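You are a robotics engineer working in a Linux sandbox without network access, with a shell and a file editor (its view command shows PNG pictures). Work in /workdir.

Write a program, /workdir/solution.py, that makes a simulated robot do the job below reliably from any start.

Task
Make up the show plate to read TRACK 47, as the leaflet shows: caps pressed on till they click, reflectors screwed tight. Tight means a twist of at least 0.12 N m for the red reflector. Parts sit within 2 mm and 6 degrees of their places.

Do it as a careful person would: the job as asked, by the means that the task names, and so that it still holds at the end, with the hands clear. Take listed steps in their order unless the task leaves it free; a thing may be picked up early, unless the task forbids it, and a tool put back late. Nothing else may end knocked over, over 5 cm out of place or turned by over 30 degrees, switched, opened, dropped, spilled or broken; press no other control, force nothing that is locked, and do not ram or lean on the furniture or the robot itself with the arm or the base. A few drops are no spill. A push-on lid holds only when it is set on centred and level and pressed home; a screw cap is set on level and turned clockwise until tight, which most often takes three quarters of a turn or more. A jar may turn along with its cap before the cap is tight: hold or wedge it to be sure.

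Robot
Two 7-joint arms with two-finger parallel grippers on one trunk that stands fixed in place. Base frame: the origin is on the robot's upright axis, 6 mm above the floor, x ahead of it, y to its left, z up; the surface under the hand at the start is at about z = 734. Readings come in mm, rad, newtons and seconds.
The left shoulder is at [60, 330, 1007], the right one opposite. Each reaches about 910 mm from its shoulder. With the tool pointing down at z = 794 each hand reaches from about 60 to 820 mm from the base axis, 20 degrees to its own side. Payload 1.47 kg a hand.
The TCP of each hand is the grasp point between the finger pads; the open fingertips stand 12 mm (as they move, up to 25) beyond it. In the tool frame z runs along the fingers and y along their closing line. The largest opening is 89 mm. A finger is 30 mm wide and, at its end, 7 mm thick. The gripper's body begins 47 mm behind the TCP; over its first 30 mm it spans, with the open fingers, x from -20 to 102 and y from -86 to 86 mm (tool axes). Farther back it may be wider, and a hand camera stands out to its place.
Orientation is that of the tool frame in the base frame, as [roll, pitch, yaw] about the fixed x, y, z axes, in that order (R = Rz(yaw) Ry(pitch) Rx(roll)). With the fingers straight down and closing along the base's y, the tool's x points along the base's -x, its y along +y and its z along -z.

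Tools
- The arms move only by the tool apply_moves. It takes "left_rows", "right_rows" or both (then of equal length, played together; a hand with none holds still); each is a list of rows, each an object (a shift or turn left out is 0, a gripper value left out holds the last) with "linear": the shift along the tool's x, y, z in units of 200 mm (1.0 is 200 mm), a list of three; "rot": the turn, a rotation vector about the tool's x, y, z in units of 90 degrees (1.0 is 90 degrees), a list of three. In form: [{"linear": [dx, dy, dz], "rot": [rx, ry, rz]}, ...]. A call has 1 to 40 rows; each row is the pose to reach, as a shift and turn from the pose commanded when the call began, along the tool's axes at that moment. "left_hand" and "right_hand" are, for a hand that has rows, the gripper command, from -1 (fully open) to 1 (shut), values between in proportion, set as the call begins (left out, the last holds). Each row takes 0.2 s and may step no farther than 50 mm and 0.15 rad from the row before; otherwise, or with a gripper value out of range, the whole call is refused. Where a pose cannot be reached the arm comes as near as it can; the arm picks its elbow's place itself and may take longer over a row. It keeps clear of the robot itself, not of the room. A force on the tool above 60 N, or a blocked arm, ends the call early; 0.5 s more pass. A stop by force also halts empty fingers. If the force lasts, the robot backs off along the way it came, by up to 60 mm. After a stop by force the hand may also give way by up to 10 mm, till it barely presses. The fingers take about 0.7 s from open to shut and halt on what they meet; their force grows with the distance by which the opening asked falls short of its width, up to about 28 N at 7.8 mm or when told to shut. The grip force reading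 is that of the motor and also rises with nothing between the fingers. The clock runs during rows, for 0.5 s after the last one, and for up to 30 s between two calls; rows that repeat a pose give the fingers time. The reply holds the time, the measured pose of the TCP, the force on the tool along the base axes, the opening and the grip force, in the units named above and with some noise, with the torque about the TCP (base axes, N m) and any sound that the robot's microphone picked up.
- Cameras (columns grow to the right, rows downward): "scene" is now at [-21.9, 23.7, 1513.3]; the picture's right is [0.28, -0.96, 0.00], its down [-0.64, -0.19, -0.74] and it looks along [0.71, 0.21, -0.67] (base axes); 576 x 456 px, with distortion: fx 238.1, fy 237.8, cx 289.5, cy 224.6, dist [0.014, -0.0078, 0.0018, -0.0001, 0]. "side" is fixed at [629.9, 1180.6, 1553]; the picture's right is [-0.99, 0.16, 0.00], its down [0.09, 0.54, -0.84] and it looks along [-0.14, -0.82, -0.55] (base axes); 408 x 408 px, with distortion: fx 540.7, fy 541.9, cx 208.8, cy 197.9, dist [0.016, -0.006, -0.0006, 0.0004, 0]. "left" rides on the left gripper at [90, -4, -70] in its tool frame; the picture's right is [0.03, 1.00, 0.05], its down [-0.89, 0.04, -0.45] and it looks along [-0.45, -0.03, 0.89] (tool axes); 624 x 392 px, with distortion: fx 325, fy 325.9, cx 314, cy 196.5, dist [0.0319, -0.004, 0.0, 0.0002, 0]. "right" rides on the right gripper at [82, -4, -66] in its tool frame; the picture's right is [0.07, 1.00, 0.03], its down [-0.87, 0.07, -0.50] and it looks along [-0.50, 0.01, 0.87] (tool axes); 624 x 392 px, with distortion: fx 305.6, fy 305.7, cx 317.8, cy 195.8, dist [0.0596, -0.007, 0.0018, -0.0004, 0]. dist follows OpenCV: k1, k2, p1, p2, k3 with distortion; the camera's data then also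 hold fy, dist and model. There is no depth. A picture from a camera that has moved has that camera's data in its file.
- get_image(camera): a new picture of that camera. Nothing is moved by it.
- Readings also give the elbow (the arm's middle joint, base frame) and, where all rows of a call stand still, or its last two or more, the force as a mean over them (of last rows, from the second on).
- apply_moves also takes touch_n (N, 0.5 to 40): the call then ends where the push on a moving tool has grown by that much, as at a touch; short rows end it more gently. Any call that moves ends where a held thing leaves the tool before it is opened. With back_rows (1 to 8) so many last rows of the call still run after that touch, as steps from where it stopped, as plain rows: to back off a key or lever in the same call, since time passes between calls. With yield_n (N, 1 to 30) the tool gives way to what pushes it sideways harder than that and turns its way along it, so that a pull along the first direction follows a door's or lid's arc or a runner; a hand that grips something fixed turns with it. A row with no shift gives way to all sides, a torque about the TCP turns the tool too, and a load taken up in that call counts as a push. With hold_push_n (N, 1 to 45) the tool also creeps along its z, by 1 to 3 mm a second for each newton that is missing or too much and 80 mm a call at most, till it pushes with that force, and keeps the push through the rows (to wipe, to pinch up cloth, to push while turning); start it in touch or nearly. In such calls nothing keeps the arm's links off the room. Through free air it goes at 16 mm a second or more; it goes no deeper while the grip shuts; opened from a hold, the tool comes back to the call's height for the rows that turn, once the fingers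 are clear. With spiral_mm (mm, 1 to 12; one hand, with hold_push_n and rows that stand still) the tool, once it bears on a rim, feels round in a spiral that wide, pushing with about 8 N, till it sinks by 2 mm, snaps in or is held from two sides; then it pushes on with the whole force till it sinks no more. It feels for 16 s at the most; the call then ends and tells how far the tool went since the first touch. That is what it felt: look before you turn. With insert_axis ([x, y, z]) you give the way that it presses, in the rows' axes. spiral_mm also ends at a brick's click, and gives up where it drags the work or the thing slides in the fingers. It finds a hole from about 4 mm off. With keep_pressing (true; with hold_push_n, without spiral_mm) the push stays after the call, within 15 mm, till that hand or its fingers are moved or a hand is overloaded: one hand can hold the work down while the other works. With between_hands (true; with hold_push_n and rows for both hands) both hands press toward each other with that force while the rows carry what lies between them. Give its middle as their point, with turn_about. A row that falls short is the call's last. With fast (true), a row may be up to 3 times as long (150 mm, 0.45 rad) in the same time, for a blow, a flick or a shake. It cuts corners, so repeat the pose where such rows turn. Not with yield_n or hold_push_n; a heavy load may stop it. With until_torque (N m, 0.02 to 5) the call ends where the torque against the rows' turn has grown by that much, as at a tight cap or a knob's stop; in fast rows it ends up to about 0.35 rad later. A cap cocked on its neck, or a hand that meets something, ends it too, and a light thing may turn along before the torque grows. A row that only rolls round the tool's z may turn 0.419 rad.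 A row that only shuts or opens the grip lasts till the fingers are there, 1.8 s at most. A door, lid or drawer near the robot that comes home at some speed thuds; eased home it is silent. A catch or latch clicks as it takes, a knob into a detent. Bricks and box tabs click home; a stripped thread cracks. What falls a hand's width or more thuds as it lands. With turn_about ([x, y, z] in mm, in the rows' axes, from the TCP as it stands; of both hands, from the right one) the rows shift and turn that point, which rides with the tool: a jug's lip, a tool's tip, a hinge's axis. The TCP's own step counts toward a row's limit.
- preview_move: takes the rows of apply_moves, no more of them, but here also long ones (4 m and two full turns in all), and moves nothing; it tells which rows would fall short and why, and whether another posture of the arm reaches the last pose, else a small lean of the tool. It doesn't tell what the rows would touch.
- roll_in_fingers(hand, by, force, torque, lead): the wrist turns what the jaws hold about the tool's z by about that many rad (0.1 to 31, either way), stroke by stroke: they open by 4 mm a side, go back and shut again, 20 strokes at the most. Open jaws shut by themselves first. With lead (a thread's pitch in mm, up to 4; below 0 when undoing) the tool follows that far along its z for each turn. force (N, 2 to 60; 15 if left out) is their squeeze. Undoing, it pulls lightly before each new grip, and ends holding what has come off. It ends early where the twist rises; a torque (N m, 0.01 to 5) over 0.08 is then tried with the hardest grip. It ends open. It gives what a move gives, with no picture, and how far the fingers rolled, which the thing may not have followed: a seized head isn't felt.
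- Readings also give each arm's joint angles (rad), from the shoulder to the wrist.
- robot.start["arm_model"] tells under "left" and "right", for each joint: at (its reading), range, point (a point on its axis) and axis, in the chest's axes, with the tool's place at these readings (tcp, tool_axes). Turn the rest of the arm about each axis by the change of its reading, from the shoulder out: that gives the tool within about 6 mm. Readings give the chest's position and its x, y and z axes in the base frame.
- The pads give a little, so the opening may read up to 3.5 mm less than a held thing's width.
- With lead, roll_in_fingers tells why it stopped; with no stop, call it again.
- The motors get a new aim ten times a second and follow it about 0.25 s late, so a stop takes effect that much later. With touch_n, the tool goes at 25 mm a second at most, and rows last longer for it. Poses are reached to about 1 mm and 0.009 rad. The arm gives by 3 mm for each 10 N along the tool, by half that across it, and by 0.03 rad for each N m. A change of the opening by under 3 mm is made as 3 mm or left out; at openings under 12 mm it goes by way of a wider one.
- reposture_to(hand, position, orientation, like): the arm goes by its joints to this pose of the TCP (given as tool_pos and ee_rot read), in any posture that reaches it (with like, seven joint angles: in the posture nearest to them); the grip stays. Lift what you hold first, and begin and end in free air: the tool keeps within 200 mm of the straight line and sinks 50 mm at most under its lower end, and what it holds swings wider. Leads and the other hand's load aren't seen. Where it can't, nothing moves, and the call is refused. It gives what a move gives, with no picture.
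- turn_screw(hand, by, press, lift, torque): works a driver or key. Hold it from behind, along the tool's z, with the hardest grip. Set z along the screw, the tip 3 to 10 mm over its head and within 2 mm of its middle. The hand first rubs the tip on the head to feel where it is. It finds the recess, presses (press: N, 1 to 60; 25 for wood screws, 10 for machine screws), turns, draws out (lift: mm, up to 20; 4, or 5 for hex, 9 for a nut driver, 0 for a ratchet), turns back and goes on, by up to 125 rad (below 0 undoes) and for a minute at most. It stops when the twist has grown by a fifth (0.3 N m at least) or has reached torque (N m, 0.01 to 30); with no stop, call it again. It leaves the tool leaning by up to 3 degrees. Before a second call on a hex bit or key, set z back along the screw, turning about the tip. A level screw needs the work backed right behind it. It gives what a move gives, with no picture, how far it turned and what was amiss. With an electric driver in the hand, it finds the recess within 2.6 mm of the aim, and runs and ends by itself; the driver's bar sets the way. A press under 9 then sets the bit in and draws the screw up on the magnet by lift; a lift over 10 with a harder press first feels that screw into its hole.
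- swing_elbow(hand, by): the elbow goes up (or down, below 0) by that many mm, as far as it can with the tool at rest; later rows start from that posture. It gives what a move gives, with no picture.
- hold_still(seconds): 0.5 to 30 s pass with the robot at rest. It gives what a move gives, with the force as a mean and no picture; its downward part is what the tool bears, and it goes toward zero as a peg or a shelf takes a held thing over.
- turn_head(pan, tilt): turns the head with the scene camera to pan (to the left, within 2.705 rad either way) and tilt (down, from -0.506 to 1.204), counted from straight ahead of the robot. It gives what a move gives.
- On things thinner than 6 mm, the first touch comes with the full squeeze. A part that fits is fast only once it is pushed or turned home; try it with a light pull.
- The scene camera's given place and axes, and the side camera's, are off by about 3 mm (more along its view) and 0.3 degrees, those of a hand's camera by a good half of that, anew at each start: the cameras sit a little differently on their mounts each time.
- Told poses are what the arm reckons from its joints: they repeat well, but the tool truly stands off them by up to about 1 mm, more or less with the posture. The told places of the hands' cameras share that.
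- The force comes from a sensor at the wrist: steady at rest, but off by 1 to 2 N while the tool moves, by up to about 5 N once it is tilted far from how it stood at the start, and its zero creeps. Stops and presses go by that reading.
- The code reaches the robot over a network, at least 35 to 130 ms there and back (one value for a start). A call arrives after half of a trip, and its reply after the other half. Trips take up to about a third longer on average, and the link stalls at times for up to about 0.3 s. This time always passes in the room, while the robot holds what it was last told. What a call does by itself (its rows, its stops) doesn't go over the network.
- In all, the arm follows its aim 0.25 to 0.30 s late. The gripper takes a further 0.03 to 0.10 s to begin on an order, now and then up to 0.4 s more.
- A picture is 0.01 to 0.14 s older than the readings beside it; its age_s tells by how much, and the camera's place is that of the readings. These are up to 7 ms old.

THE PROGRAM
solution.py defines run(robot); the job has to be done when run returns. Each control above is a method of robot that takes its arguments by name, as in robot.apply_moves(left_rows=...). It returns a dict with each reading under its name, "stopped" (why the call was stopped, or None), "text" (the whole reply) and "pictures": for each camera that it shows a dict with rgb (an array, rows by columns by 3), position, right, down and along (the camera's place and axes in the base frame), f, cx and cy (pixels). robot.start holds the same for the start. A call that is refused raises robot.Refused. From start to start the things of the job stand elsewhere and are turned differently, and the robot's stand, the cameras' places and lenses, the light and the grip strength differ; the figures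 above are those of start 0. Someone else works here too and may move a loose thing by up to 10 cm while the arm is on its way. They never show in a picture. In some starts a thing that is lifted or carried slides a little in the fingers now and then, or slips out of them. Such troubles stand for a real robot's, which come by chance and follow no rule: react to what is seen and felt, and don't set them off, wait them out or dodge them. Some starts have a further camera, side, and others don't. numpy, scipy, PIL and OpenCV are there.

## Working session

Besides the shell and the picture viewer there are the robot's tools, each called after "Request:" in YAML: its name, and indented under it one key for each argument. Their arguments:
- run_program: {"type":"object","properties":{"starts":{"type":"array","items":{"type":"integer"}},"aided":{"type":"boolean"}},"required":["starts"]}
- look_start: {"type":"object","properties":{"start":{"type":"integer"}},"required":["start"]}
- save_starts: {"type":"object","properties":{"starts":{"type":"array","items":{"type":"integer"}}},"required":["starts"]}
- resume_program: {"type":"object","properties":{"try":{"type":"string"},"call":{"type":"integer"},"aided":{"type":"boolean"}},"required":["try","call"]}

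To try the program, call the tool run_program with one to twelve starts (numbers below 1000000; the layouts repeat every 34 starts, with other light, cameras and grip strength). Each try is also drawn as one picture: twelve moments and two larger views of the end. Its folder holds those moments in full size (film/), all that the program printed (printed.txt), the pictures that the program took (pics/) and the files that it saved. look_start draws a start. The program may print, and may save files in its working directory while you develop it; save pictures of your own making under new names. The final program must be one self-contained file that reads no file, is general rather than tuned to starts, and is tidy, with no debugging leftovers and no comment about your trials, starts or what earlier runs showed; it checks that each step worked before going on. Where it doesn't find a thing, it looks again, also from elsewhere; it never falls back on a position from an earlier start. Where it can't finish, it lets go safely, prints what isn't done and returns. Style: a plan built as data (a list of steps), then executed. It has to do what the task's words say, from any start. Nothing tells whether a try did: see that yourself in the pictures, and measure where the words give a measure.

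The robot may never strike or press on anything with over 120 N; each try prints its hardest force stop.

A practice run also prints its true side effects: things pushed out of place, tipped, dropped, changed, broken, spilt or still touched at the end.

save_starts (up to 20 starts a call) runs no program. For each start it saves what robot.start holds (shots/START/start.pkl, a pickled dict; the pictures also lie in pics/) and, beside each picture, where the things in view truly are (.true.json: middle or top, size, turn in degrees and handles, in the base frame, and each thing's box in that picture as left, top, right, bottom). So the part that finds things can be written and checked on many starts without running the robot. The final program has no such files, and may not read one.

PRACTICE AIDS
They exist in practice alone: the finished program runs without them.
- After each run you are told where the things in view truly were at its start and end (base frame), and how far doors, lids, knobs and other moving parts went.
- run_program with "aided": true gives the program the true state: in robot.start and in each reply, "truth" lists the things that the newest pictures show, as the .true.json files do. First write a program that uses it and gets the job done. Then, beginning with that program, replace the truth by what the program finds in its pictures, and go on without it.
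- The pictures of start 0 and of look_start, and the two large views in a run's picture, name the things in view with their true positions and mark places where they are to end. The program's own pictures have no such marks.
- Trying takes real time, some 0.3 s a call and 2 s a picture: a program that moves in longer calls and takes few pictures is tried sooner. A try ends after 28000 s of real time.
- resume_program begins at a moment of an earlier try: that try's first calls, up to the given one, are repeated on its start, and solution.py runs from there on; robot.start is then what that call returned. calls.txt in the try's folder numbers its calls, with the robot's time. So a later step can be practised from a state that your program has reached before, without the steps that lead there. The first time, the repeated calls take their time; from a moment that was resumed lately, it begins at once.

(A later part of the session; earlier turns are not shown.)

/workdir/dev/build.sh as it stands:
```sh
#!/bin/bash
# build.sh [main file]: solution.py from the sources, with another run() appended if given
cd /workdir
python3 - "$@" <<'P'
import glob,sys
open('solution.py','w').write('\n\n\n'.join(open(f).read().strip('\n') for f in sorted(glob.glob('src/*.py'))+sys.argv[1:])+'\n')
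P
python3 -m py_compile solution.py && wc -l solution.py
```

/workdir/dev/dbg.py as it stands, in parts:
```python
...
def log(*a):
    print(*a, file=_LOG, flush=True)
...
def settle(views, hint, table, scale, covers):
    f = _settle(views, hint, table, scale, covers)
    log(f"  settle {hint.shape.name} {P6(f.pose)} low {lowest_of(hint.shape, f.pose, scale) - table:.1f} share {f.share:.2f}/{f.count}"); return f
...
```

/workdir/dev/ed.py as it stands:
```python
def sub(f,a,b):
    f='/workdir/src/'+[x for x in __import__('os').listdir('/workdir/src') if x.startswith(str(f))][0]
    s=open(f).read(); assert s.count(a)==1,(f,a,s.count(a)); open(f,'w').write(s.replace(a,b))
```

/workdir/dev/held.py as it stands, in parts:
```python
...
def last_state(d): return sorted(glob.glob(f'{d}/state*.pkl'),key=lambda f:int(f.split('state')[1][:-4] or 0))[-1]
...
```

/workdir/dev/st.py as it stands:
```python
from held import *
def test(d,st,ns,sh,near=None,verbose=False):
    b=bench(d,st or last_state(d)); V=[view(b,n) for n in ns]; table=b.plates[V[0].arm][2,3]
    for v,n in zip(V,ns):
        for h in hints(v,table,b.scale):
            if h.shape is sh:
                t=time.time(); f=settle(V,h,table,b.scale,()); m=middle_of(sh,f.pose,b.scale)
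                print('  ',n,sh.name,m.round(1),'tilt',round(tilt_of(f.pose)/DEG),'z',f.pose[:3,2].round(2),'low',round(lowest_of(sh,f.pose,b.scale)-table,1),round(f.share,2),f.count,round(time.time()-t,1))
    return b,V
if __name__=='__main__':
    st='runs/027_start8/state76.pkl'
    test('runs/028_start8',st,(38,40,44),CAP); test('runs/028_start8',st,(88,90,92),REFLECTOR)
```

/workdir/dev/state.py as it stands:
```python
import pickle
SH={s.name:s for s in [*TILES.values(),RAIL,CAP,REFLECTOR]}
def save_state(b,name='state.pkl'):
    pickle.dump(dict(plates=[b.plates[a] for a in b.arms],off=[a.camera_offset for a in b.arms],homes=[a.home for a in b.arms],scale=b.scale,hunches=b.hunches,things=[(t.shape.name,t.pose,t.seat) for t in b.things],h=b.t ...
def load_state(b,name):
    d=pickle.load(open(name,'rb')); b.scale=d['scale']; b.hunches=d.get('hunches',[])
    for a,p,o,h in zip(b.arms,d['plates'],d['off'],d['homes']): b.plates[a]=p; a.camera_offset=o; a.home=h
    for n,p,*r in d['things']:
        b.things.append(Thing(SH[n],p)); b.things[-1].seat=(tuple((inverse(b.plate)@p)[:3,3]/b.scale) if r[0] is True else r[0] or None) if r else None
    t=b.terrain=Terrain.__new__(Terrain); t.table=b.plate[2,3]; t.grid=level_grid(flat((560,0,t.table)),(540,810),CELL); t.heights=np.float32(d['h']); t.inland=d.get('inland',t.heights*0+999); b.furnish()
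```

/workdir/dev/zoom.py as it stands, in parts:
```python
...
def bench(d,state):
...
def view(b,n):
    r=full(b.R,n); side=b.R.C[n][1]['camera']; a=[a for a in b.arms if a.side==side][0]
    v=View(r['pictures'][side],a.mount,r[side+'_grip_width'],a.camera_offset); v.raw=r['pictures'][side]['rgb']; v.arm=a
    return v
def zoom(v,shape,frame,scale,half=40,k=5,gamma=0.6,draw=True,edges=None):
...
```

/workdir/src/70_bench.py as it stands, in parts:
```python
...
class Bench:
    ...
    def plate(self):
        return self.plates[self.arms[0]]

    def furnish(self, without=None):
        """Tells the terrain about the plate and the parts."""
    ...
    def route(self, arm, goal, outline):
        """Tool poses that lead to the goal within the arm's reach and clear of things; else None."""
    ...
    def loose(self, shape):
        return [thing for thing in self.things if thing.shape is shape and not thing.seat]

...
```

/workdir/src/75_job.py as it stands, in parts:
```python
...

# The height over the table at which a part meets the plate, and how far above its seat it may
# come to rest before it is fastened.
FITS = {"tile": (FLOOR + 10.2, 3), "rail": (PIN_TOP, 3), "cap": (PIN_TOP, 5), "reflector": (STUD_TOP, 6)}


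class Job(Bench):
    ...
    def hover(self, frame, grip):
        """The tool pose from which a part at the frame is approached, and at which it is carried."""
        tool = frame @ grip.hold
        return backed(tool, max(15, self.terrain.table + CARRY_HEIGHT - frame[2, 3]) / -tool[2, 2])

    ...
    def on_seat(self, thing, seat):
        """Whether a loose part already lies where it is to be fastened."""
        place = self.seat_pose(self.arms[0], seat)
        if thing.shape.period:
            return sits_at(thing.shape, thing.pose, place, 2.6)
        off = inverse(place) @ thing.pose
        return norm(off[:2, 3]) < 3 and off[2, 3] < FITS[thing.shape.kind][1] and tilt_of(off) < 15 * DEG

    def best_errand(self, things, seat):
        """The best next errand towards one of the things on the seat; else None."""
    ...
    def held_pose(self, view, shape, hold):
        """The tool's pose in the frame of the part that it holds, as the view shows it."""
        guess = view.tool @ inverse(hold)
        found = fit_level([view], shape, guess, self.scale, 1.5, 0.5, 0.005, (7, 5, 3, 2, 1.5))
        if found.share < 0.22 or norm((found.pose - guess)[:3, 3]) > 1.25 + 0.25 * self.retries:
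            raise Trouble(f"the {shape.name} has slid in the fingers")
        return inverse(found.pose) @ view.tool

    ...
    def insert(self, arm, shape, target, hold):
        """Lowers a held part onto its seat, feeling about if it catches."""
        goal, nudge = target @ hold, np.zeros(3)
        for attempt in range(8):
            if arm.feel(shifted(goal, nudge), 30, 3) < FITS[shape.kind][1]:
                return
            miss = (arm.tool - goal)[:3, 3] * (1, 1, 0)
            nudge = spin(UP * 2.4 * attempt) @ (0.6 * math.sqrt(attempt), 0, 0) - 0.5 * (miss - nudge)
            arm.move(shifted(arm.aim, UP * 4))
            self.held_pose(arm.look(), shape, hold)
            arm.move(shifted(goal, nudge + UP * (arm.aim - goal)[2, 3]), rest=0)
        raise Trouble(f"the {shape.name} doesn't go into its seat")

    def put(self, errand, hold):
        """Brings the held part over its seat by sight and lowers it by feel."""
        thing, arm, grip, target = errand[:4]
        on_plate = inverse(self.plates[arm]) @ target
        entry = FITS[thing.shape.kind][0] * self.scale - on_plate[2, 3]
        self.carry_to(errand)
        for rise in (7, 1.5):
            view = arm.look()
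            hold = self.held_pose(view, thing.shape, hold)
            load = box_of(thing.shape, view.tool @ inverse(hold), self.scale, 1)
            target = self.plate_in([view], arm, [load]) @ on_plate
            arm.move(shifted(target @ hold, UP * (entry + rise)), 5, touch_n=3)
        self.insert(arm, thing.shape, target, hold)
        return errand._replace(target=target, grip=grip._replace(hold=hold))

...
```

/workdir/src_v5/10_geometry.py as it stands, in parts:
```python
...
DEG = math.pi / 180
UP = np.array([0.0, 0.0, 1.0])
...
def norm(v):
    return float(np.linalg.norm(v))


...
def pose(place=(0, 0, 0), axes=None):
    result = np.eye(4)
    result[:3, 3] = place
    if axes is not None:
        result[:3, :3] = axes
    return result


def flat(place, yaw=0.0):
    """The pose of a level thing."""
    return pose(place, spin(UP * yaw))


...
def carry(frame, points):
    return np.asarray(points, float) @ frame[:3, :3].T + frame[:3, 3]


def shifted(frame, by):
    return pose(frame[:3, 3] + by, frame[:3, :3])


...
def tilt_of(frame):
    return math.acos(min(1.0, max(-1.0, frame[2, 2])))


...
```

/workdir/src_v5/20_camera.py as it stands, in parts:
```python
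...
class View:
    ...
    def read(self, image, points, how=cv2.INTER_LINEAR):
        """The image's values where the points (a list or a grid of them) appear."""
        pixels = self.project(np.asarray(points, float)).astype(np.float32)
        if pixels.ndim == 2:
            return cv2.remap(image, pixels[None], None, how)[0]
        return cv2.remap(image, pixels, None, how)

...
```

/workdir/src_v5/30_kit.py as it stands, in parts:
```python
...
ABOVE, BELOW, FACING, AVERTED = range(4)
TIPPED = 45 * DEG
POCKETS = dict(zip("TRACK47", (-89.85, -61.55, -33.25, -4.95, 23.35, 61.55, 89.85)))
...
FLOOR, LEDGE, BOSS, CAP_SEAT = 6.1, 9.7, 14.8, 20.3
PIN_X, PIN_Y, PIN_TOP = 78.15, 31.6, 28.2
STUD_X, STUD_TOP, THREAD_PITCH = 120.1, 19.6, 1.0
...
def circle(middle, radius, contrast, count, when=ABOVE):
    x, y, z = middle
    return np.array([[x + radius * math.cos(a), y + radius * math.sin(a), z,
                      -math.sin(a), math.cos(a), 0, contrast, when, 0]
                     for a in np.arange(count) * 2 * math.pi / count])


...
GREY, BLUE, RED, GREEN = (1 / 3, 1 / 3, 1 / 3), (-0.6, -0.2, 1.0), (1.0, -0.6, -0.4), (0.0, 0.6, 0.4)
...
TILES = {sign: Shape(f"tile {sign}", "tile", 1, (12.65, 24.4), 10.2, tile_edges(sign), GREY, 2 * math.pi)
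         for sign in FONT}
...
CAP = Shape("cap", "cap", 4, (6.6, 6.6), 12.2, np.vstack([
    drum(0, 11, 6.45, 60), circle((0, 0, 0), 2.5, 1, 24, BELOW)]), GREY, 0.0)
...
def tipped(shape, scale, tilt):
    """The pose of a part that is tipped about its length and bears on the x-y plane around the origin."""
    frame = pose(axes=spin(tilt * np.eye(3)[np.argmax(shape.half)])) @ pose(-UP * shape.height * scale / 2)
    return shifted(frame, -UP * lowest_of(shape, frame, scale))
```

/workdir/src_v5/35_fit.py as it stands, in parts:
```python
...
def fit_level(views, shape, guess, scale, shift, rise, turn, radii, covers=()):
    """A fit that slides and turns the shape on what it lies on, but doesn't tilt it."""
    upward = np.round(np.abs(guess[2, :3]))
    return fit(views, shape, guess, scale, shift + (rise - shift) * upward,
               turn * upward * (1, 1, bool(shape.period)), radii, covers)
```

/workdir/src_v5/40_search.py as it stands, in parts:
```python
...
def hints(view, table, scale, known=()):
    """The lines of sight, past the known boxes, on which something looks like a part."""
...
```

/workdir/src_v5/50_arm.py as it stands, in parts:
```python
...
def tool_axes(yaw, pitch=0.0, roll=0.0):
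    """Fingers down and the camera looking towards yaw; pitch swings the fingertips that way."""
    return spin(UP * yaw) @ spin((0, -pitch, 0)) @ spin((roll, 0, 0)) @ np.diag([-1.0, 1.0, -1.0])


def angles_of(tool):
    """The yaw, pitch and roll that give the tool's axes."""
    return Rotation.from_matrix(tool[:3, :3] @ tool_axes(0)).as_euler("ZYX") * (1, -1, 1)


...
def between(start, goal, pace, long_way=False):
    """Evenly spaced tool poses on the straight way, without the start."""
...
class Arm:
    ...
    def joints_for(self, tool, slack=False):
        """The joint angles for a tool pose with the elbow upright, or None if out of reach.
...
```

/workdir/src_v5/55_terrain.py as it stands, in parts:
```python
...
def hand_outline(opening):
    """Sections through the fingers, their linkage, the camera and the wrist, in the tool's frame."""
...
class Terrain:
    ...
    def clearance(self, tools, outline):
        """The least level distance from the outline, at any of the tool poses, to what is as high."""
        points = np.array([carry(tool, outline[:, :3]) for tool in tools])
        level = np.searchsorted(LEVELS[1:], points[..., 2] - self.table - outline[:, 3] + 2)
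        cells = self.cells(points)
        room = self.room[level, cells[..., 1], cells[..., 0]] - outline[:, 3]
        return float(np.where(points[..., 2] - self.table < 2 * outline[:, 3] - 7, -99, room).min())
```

```bash
cd /workdir; dev/C 050; W=150 dev/E 050_start770457 | awk '/^== cap/{p=1} p' | grep -v "^ sight\|touch_table\|set_down\|settle\|look_about" | awk '/gap\[insert/{g=g" "$3;next}{if(g)print "   gaps"g;g="";print}' | grep -v "found" | head -60
```

```text
050_start203411 twists 0.33 0.32 4 heard: snap leant 0 err 0
050_start220366 twists 0.58 0.71 4 heard: snap leant 0 err 0
050_start229190 twists 0.34 0.34 4 heard: snap leant 0 err 0
050_start25035 twists 0.42 0.51 4 heard: snap leant 0 err 0
050_start333895 twists 0.02 0.38 0.33 4 heard: snap leant 0 err 0
050_start427985 twists 0.53 0.41 4 heard: snap leant 0 err 0
050_start601772 twists 0.31 0.31 4 heard: snap leant 0 err 0
050_start698122 twists 0.42 0.33 4 heard: snap leant 0 err 0
050_start756226 twists 0.31 0.27 4 heard: snap leant 0 err 0
050_start770457 twists 0.34 0.33 4 heard: snap leant 0 err 0
050_start977110 twists 0.36 0.32 4 heard: snap leant 0 err 0
== cap (-78.15, 31.6, 20.3) call 427
 = take cap right final [467.6 -142.35 733.91] [0. 0. 0.] grip [-150. -0. 0.] [0. 0. 28.] -> [649.12 26.08 753.2] [0. -0. 6.6]
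   gaps 1.94
 gap[touch_top] cap 1.66
== cap (-78.15, -31.6, 20.3) call 467
 = take cap right final [470.98 -196.88 733.91] [0. 0. 0.] grip [-150. -0. 0.] [0. 0. 28.] -> [589.61 19.18 753.19] [0. -0. 6.6]
   gaps 2.27
 gap[touch_top] cap 1.56
== cap (78.15, 31.6, 20.3) call 506
 = take cap right final [706.14 -98.62 733.91] [0. 0. 0.] grip [180. -0. 0.] [0. 0. 28.] -> [666.2 -121.08 753.11] [0. -0. 6.6]
   gaps 1.95
 gap[touch_top] cap 1.56
== cap (78.15, -31.6, 20.3) call 546
 = take cap right STAGE [794.12 -148.8 733.91] [0. 0. 0.] grip [-15. 16. -0.] [0. -0. 29.] -> [538.47 -61.32 733.88] [0. 0. -83.4]
!! TROUBLE the part slipped from the right hand 
 = SLOW choose 36.1
 = take cap right STAGE [782.85 -132.56 736.16] [0.1 0. 179.9] grip [180. 16. 0.] [-0. 0. 29.] -> [538.47 -61.32 733.88] [0. 0. -83.4]
 = take cap right final [538.47 -61.32 733.88] [0. 0. -83.4] grip [-75. -0. 0.] [0. 0. 28.] -> [606.7 -127.99 753.09] [0. 0. -83.4]
   gaps 8.09 8.09 8.09 7.89 8.29 8.09 8.29 8.19
!! TROUBLE the cap doesn't go into its seat 
 = SLOW choose 27.3
 = take cap right final [540.31 -60.69 735.23] [0.1 0. 179.9] grip [15. -0. 0.] [0. 0. 28.] -> [606.7 -127.99 753.09] [-0. 0. -173.4]
   gaps 8.69 8.49 8.69 8.49 8.69 8.59 8.79 8.49
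!! TROUBLE the cap doesn't go into its seat 
 = SLOW choose 28.1
 = take cap right final [537.7 -60.41 735.51] [0.1 0. 179.9] grip [15. -0. 0.] [0. 0. 28.] -> [606.7 -127.99 753.09] [-0. 0. -173.4]
   gaps 8.34 8.24 8.14 8.14 8.44 8.24 8.24 8.24
!! TROUBLE the cap doesn't go into its seat 
 = SLOW choose 25.8
 = take cap right final [538.02 -59.88 735.81] [0.1 0. 179.9] grip [15. -0. 0.] [0. 0. 28.] -> [606.7 -127.99 753.09] [-0. 0. -173.4]
   gaps 8.36 8.36 8.26 8.26 8.36 8.46 8.16 8.26
!! TROUBLE the cap doesn't go into its seat 
 = SLOW choose 23.9
 = take cap right final [537.84 -59.82 735.7] [0.1 0. 179.9] grip [15. -0. 0.] [0. 0. 28.] -> [606.7 -127.99 753.09] [-0. 0. -173.4]
   gaps 8.45 8.35 8.15 8.25 8.15 8.35 8.35 8.15
!! TROUBLE the cap doesn't go into its seat 
 = SLOW choose 22.5
 = take cap right final [538.01 -59.42 735.77] [0.1 0. 179.9] grip [15. -0. 0.] [0. 0. 28.] -> [606.7 -127.99 753.09] [-0. 0. -173.4]
   gaps 8.55 8.15 8.35 8.55 8.45 8.35 8.35 8.35
!! TROUBLE the cap doesn't go into its seat 
 = SLOW choose 20.2
 = take cap right final [537.84 -59.84 735.59] [0.1 0. 179.9] grip [15. -0. 0.] [0. 0. 28.] -> [606.7 -127.99 753.09] [-0. 0. -173.4]
   gaps 8.48 8.28 8.38 8.38 8.48 8.58 8.38 8.28
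!! TROUBLE the cap doesn't go into its seat 
 = SLOW choose 25.1
 = take cap right final [537.88 -59.23 735.6] [0.1 0. 179.9] grip [15. -0. 0.] [0. 0. 28.] -> [606.7 -127.99 753.09] [-0. 0. -173.4]
   gaps 8.16 8.36 8.46 8.36 8.36 8.36 8.26 8.26
!! TROUBLE the cap doesn't go into its seat 
 = SLOW choose 27.1
 = take cap right final [538.12 -59.17 735.62] [0.1 0. 179.9] grip [15. -0. 0.] [0. 0. 28.] -> [606.7 -127.99 753.09] [-0. 0. -173.4]
   gaps 8.21 8.31 8.41 8.31 8.41 8.31 8.21 8.31
!! TROUBLE the cap doesn't go into its seat 
 = SLOW choose 23.8
 = take cap right final [537.64 -59.29 735.54] [0.1 0. 179.9] grip [15. -0. 0.] [0. 0. 28.] -> [606.7 -127.99 753.09] [-0. 0. -173.4]
   gaps 8.38 8.38 8.58 8.38 8.28 8.38 8.38 8.38
!! TROUBLE the cap doesn't go into its seat 
 = SLOW choose 26.0
 = take cap left STAGE [537.73 -59.42 746.34] [179.9 -0. -0.1] grip [-90. -16. 180.] [-0. 0. -17.] -> [462.87 96.14 755.4] [100. 0. -173.4]
 = SLOW choose 12.8
 = take cap left final [461.23 88.13 733.15] [0. 0. 180.] grip [-45. -0. 0.] [0. 0. 28.] -> [606.38 -127.93 753.19] [0. 0. -173.4]
```

```bash
cd /workdir && cat dev/zoom.py | head -40; grep -n "^ = take cap\|pic$\|look_about\|^!!" runs/050_start770457/log.txt | awk -F: '{$1="";print}' | tr -s ' ' | cut -c1-32 | awk '/take cap right final \[706/{p=1} p' | tr '\n' ' ' | cut -c1-1100
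```

```text
from replay import *
def full(R,n):
    r=R.full(n); m=n
    while isinstance(R.C[m][2],str) or 'left_tool_pos' not in R.C[m][2]: m=m-1 if m else len(R.C)-1
    return {**R.C[m][2],**r}
def bench(d,state):
    R=Replay(d); b=Job.__new__(Job); b.robot=R; b.plates={}; b.things=[]; b.scale=1
    b.arms=[]
    for side in ('left','right'):
        a=Arm.__new__(Arm); a.side=side; a.sign=1 if side=='right' else -1; a.camera_offset=np.zeros(6); a.shoulder=np.array([60,-a.sign*330,1007.])
        for n,c in enumerate(R.C):
            if not isinstance(c[2],str) and side in c[2]['pictures']:
                r=full(R,n)
                if r['pictures'][side]['rgb'] is None: continue
                a.reply=r; a.mount=inverse(a.tool)@View(r['pictures'][side],np.eye(4),WIDEST,np.zeros(6)).told; break
        b.arms.append(a)
    load_state(b,state); b.R=R
    return b
def view(b,n):
    r=full(b.R,n); side=b.R.C[n][1]['camera']; a=[a for a in b.arms if a.side==side][0]
    v=View(r['pictures'][side],a.mount,r[side+'_grip_width'],a.camera_offset); v.raw=r['pictures'][side]['rgb']; v.arm=a
    return v
def zoom(v,shape,frame,scale,half=40,k=5,gamma=0.6,draw=True,edges=None):
    c=np.round(v.project(carry(frame,[(0,0,shape.height/2)]))[0]).astype(int)
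    im=cv2.copyMakeBorder(np.ascontiguousarray(v.raw[...,::-1]),200,200,200,200,0)[200+c[1]-half:200+c[1]+half,200+c[0]-half:200+c[0]+half]
    im=cv2.resize(np.uint8(255*(im/255.)**gamma),None,fx=k,fy=k,interpolation=cv2.INTER_CUBIC)
    if draw:
        pts,_,con=edges_in_view(v,shape.edges if edges is None else edges,frame,scale,())
        for p,s in zip(v.project(carry(frame,pts*scale)),con):
            q=((p-c+half+0.5)*k-0.5); cv2.circle(im,(int(round(q[0])),int(round(q[1]))),1,(0,255,0) if s>0 else (0,255,255),-1)
    return np.ascontiguousarray(im[::-1,::-1])
 = take cap right final [706.14   #509 pic  #514 pic  #520 pic  #522 pic  = take cap right STAGE [ 794.12  #549 pic  #554 pic  !! TROUBLE the part slipped fro  >look_about [ 795. -149. 734.]  #562 pic  #564 pic  #568 pic  = take cap right STAGE [ 782.85  #571 pic  #576 pic  = take cap right final [538.47   #591 pic  #596 pic  #602 pic  #604 pic  #609 pic  #614 pic  #619 pic  #624 pic  #629 pic  #634 pic  #639 pic  #644 pic  !! TROUBLE the cap doesn't go i  >look_about [538. -61. 734.]  #657 pic  #659 pic  #661 pic  = take cap right final [540.31   #663 pic  #668 pic  #674 pic  #676 pic  #681 pic  #686 pic  #691 pic  #696 pic  #701 pic  #706 pic  #711 pic  #716 pic  !! TROUBLE the cap doesn't go i  >look_about [538. -61. 734.]  #729 pic  #731 pic  #735 pic  = take cap right final [537.7 -  #737 pic  #742 pic  #748 pic  #750 pic  #755 pic  #760 pic  #765 pic  #770 pic  #775 pic  #780 pic  #785 pic  #790 pic  !! TROUBLE the cap doesn't go i  >look_about [538. -61. 734.]  #803 pic  #805 pic  #809 pic  = take cap right final [538.02   #811 pic  #816 pic  #822 pic  #824 pic  #829 pic  #834
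```

```bash
cd /workdir && cat > dev/t22.py <<'P'
from st import *
d='runs/050_start770457'; b=bench(d,d+'/state546.pkl'); T=b.plates[b.arms[1]][2,3]
print('table',T,b.plate[2,3],b.scale)
ims=[]
for ns,p in (((509,514),(706.1,-98.6)),((562,564,568,571),(782.9,-132.6)),((657,659,661,663,668,),(540.3,-60.7)),((729,),(537.7,-60.4))):
    for n in ns:
        v=view(b,n); ims.append(zoom(v,CAP,flat((*p,T)),b.scale,half=25,k=4,gamma=0.5,draw=False))
        out=[]
        for tilt in (0,180):
            f=fit_level([v],CAP,flat((*p,T))@tipped(CAP,b.scale,tilt*DEG),b.scale,2,0.15,0,(5,3,2,1.5)); out.append(f'{f.share:.2f}/{f.count}')
        print(n,out)
cv2.imwrite('dev/m1.png',np.vstack([np.hstack(ims[:6]),np.hstack(ims[6:12])]))
P
python3 dev/t22.py
```

```text
table 733.9056789960297 733.9056789960297 0.9478637505611531
509 ['0.99/76', '0.76/100']
514 ['0.89/76', '0.67/100']
562 ['0.93/76', '0.83/100']
564 ['0.62/76', '0.56/100']
568 ['0.92/76', '0.85/100']
571 ['0.82/76', '0.77/100']
657 ['1.00/76', '0.85/100']
659 ['0.80/76', '0.74/100']
661 ['1.00/76', '0.87/100']
663 ['0.83/76', '0.79/100']
668 ['0.64/76', '0.56/100']
729 ['0.91/76', '0.80/100']
```

View /workdir/dev/m1.png

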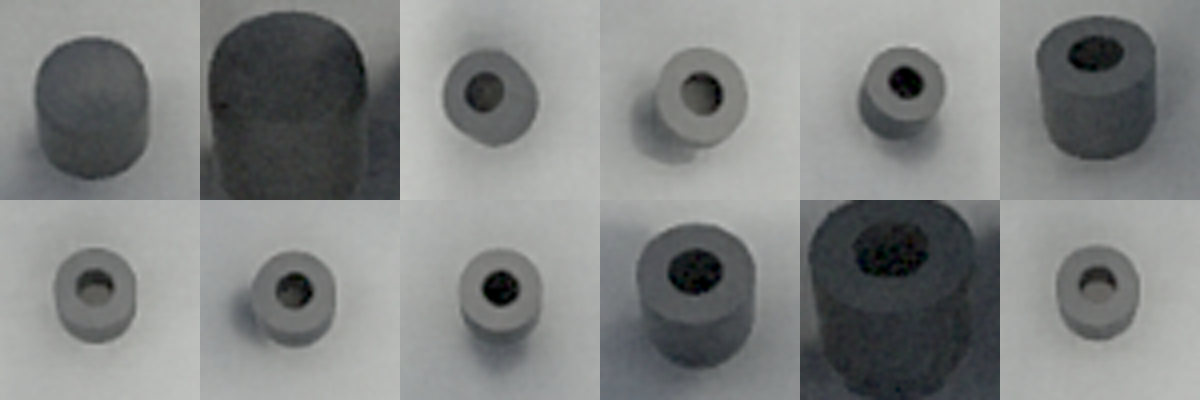

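```bash
cd /workdir; cat > dev/t23.py <<'P'
from st import *
import re,glob
rows=[]
for d in sorted(glob.glob('runs/04[89]_*')+glob.glob('runs/050_*')):
    b=bench(d,last_state(d)); n=None
    for l in open(d+'/log.txt'):
        m=re.match(r' +#(\d+) pic',l)
        if m: n=int(m[1])
        m=re.match(r' +sight9 cap ([\d.]+).* at \[(.*)\]',l)
        if m and float(m[1])>0.5:
            p=np.array(m[2].split(),float); v=view(b,n); p[2]=b.plates[v.arm][2,3]
            inv='770457' in d and 560<n<1335
            top=flat(p+UP*12*b.scale)
            mid=v.read(v.grey,carry(top,circle((0,0,0),1.7*b.scale,1,16)[:,:3])); ring=v.read(v.grey,carry(top,circle((0,0,0),4.3*b.scale,1,16)[:,:3]))
            rows.append((inv,np.median(mid)/np.median(ring),np.median(mid/ring),np.median(ring),d[-12:],n))
for inv in (False,True):
    R=sorted([r for r in rows if r[0]==inv],key=lambda r:r[1]); print(inv,len(R))
    for r in R[:4]+R[-3:]: print('   ',np.round(r[1:4],2),r[4:])
print(np.percentile([r[3] for r in rows],[0,5,50,95]))
P
python3 dev/t23.py
```

```text
False 147
    [ 0.75  0.79 30.15] ('_start698122', 525)
    [ 0.79  0.83 13.59] ('_start234375', 372)
    [ 0.79  0.9  17.98] ('_start234375', 495)
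    [ 0.8   0.85 25.97] ('048_start214', 395)
    [ 1.34  1.31 37.25] ('_start350440', 380)
    [ 1.36  1.36 26.76] ('_start698122', 437)
    [ 1.46  1.36 28.78] ('_start862914', 529)
True 12
    [ 0.04  0.04 47.9 ] ('_start770457', 1327)
    [ 0.06  0.07 36.23] ('_start770457', 1250)
    [ 0.07  0.07 27.2 ] ('_start770457', 957)
    [ 0.07  0.07 28.04] ('_start770457', 591)
    [ 0.11  0.11 31.63] ('_start770457', 1176)
    [ 0.11  0.11 31.96] ('_start770457', 811)
    [ 0.16  0.18 24.34] ('_start770457', 571)
[13.13 15.38 25.69 32.77]
```

```bash
cd /workdir/dev && python3 - <<'P'
from ed import sub
sub(30,"circle((0, 0, 0), 2.5, 1, 24, BELOW)]), GREY, 0.0)","circle((0, 0, 0), 2.85, 1, 36, BELOW)]), GREY, 0.0)")
sub(40,'''    """Whether a rail's ends and holes, or a tile's sign or blank back, are just as they would be at the frame."""
''','''    """Whether a rail's ends, a cap's closed top, or a tile's sign or back are as they would be at the frame."""
''')
sub(40,'''    if shape.kind == "tile" and tilt_of(frame) > math.pi - TIPPED:
''','''    if shape is CAP and tilt_of(frame) < TIPPED:
        rings = (circle(UP * shape.height, radius, 1, 16)[:, :3] * scale for radius in (1.7, 4.3))
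        middle, rim = (np.median(view.read(view.grey, carry(frame, ring))) for ring in rings)
        return middle > 0.45 * rim
    if shape.kind == "tile" and tilt_of(frame) > math.pi - TIPPED:
''')
P
cd .. && dev/build.sh dev/state.py dev/dbg.py && cat > dev/t24.py <<'P'
from st import *
import re,glob
# re-settle every cap that a look_about found
for d in sorted(glob.glob('runs/03[468]_*')+glob.glob('runs/04[689]_*')+glob.glob('runs/050_*')):
    b=None; ns=[]
    for l in open(d+'/log.txt'):
        if '>look_about' in l: ns=[]
        m=re.match(r' +#(\d+) pic',l)
        if m: ns.append(int(m[1]))
        m=re.match(r" = found \[\('cap', '\[([^\]]*)\] \[([^\]]*)\]",l)
        if m:
            b=b or bench(d,last_state(d)); V=[view(b,n) for n in ns]; T=b.plates[V[0].arm][2,3]; p=np.array(m[1].split(),float)
            H=[h for v in V for h in hints(v,T,b.scale) if h.shape is CAP and norm((v.eye+h.sight-p)[:2])<14][:1]
            for h in H:
                f=settle(V,h,T,b.scale,()); print(d[5:],ns[0],'was',m[2].split()[0],'now',round(tilt_of(f.pose)/DEG),round(f.share,2))
P
python3 dev/t24.py
```

```text
1870 solution.py
034_start7 492 was -0. now 0 1.0
036_start13 356 was 76.6 now 62 0.82
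036_start13 367 was 137. now 139 0.62
036_start13 528 was 100.8 now 101 0.72
036_start13 548 was 125.1 now 125 0.65
038_start31 473 was 0.1 now 0 0.99
050_start25035 444 was 0. now 0 0.99
050_start333895 490 was 0.3 now 0 1.0
050_start770457 562 was 0.1 now 180 0.93
050_start770457 657 was 0.1 now 180 0.95
050_start770457 729 was 0.1 now 180 0.96
050_start770457 803 was 0.1 now 180 0.94
050_start770457 877 was 0.1 now 180 0.93
050_start770457 951 was 0.1 now 180 0.92
050_start770457 1023 was 0.1 now 180 0.95
050_start770457 1096 was 0.1 now 180 0.92
050_start770457 1169 was 0.1 now 180 0.92
050_start770457 1242 was 0.1 now 180 0.94
050_start770457 1316 was 179.9 now 180 0.93
050_start770457 1348 was 0. now 0 1.0
```

```bash
cd /workdir && grep "held_pose\] rail\|take rail\|^!!\|insert\] rail" runs/050_start427985/log.txt | tr -s ' ' | cut -c1-150; W=170 dev/E 050_start333895 | grep -B3 "no free way" | grep "take\|==\|!!"; ls runs/050_start333895/state* | xargs -n1 basename | tr '\n' ' '
```

```text
 = take rail right final [687.41 -84.3 748.05] [ 0. 0. -97.3] grip [ 0. -0. 0.] [ 0. 0. 30.] -> [627.69 -96.47 757.91] [ -0. 0. -94.9]
 fit[held_pose] rail share 0.81/113 d [ 0.43 0.24 -1.09] [-0. 0. -0.] at [627.3 -97.4 789.8] s1.0013 
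 fit[held_pose] rail share 0.91/114 d [ 0.1 -0.02 -0.43] [ 0. 0. -0.] at [627.7 -96.3 783.6] s1.0013 
 gap[insert] rail -0.13
 = take rail right final [ 731.45 -122.07 748.06] [ 0. 0. -97.] grip [ 0. -0. 0.] [ 0. 0. 30.] -> [564.63 -91.1 757.93] [ -0. 0. -94.9]
 fit[held_pose] rail share 0.81/114 d [ 0.37 0.19 -1.33] [0. 0. 0.] at [564.2 -91.2 789.6] s1.0013 
!! TROUBLE the rail has slid in the fingers 
 = take rail right final [500.48 -86.1 747.65] [ -0.1 -0.1 -94.9] grip [ 0. -0. 0.] [ 0. 0. 30.] -> [564.63 -91.1 757.93] [ -0. 0. -94.9]
 fit[held_pose] rail share 0.75/120 d [ 0.22 0.16 -1.67] [ 0. 0. -0.] at [564.4 -91.4 788.8] s1.0013 
!! TROUBLE the rail has slid in the fingers 
 = take rail right final [500.65 -86.59 747.56] [ -0.1 -0.1 -94.9] grip [ 0. -0. 0.] [ 0. 0. 30.] -> [564.63 -91.1 757.93] [ -0. 0. -94.9]
 fit[held_pose] rail share 0.85/113 d [ 0.18 0.28 -0.6 ] [ 0. 0. -0.1] at [564.6 -91.5 790.5] s1.0013 
 fit[held_pose] rail share 0.88/121 d [ 1.62 -0.06 -0.76] [-0. 0. -0.] at [564. -92.6 783.1] s1.0013 
!! TROUBLE the rail has slid in the fingers 
 = take rail right final [500.63 -88.17 747.52] [ -0.1 -0.1 -94.8] grip [ 0. -0. 0.] [ 0. 0. 30.] -> [564.63 -91.1 757.93] [ -0. 0. -94.9]
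 fit[held_pose] rail share 0.76/114 d [ 0.5 0.23 -1.27] [-0. 0. 0.] at [564.7 -91. 790. ] s1.0013 
 fit[held_pose] rail share 0.91/116 d [ 0.12 -0.06 -0.44] [-0. 0. -0.] at [563.8 -90.9 783. ] s1.0013 
 gap[insert] rail -0.34
== tile 7 (89.85, 0, 6.1) call 259
 = take tile 7 left STAGE [732.19 251.38 735.] [0. 0. -68.1] grip [180. -0. 0.] [4. 0. 28.] -> [473.47 -117.3 734.96] [-0.1 -0. 1.3]
!! TROUBLE the left hand finds no free way 
 = take tile 7 left STAGE [731.49 252.69 734.15] [0. 0. -68.] grip [180. -0. 0.] [-4. 0. 28.] -> [473.47 -117.3 734.96] [-0.1 -0. 1.3]
!! TROUBLE the left hand finds no free way 
state101.pkl state144.pkl state187.pkl state210.pkl state233.pkl state259.pkl state263.pkl state277.pkl state332.pkl state341.pkl state365.pkl state390.pkl state397.pkl state430.pkl state465.pkl state487.pkl state527.pkl state560.pkl state623.pkl state76.pkl 
```

```bash
cd /workdir/dev && python3 - <<'P'
from ed import sub
sub(75,'''# The height over the table at which a part meets the plate, and how far above its seat it may
# come to rest before it is fastened.
FITS = {"tile": (FLOOR + 10.2, 3), "rail": (PIN_TOP, 3), "cap": (PIN_TOP, 5), "reflector": (STUD_TOP, 6)}
''','''# entry: the height over the table at which a part meets the plate; proud: how far above its seat
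# it may come to rest before it is fastened; slide: how far it may shift in the fingers.
Seating = namedtuple("Seating", "entry proud slide")
SEATING = {"tile": Seating(FLOOR + 10.2, 3, 1.25), "rail": Seating(PIN_TOP, 3, 2.0),
           "cap": Seating(PIN_TOP, 5, 1.8), "reflector": Seating(STUD_TOP, 6, 1.6)}
''')
sub(75,"off[2, 3] < FITS[thing.shape.kind][1]","off[2, 3] < SEATING[thing.shape.kind].proud")
sub(75,"< FITS[shape.kind][1]:","< SEATING[shape.kind].proud:")
sub(75,"FITS[thing.shape.kind][0]","SEATING[thing.shape.kind].entry")
sub(75,"> 1.25 + 0.25 * self.retries:","> SEATING[shape.kind].slide + 0.25 * self.retries:")
P
cd .. && dev/build.sh dev/state.py dev/dbg.py && cat > dev/t20.py <<'P'
from st import *
j=job(333895%34,'runs/050_start333895/state259.pkl'); sh=TILES['7']; seat=(POCKETS['7'],0,FLOOR)
C=pickle.load(open('runs/050_start333895/calls.pkl','rb')); r=C[258][2]
e=j.best_errand(j.loose(sh),seat); a=e.arm
a.aim=pose(r['left_tool_pos'],Rotation.from_euler('xyz',r['left_ee_rot']).as_matrix()); goal=j.hover(e.thing.pose,e.grip); j.furnish(e.thing)
outline=np.vstack([hand_outline(e.grip.width+5),hand_outline(e.grip.gap)])
print('from',a.aim[:3,3].round(),(angles_of(a.aim)/DEG).round(),j.terrain.clearance([a.aim],outline)); print('to',goal[:3,3].round(),(angles_of(goal)/DEG).round(),a.joints_for(goal).round(2),j.terrain.clearance([goal],outline))
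for sh_ in ((-70,0,0),(-70,0,40),(0,0,40),(-170,0,0),(-170,0,120)):
    P=between(goal,shifted(goal,sh_),25)
    print(sh_,''.join('.' if a.joints_for(t,True) is not None else 'X' for t in P), [round(j.terrain.clearance([p],outline)) for p in P])
P
python3 dev/t20.py
```

```text
1872 solution.py
from [ 500.  300. 1010.] [90.  0. -0.] 60.0
to [734. 248. 805.] [112.  -0.   0.] [ 0.12  0.91  0.    1.15 -0.    1.08 -1.07] 24.54419708251953
(-70, 0, 0) ... [17, 7, 1]
(-70, 0, 40) .... [20, 13, 5, 1]
(0, 0, 40) .. [25, 25]
(-170, 0, 0) ....... [17, 7, 1, 1, 1, 18, 39]
(-170, 0, 120) ......... [18, 11, 4, 0, 2, 2, 14, 31, 47]
```

```bash
cd /workdir/dev && python3 - <<'P'
from ed import sub
sub(70,"        pulls = ((0, 0), (70, 0), (0, 70), (70, 70), (170, 0), (0, 170), (170, 170))\n","        detours = sorted(itertools.product(((0, 0), (-70, 0), (-170, 0), (-60, -90), (-60, 90)), repeat=2), key=norm)\n")
sub(70,'''        for lean, pull, lift, long_way in itertools.product((1, 0), pulls, (0, 40, 120), (False, True)):
            first, last = (pose(end[:3, 3] + (-back, 0, lift), tool_axes(*angles_of(end) * (1, lean, lean)))
                           for end, back in zip((arm.aim, goal), pull))
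''','''        for lean, detour, lift, long_way in itertools.product((1, 0), detours, (0, 40, 120), (False, True)):
            first, last = (pose(end[:3, 3] + (*aside, lift), tool_axes(*angles_of(end) * (1, lean, lean)))
                           for end, aside in zip((arm.aim, goal), detour))
''')
P
cd .. && dev/build.sh dev/state.py dev/dbg.py && cat >> dev/t20.py <<'P'
t=time.time(); R=j.route(a,goal,outline); print(R is not None and len(R), time.time()-t)
P
python3 dev/t20.py | tail -1
```

```text
1872 solution.py
19 0.06251001358032227
```

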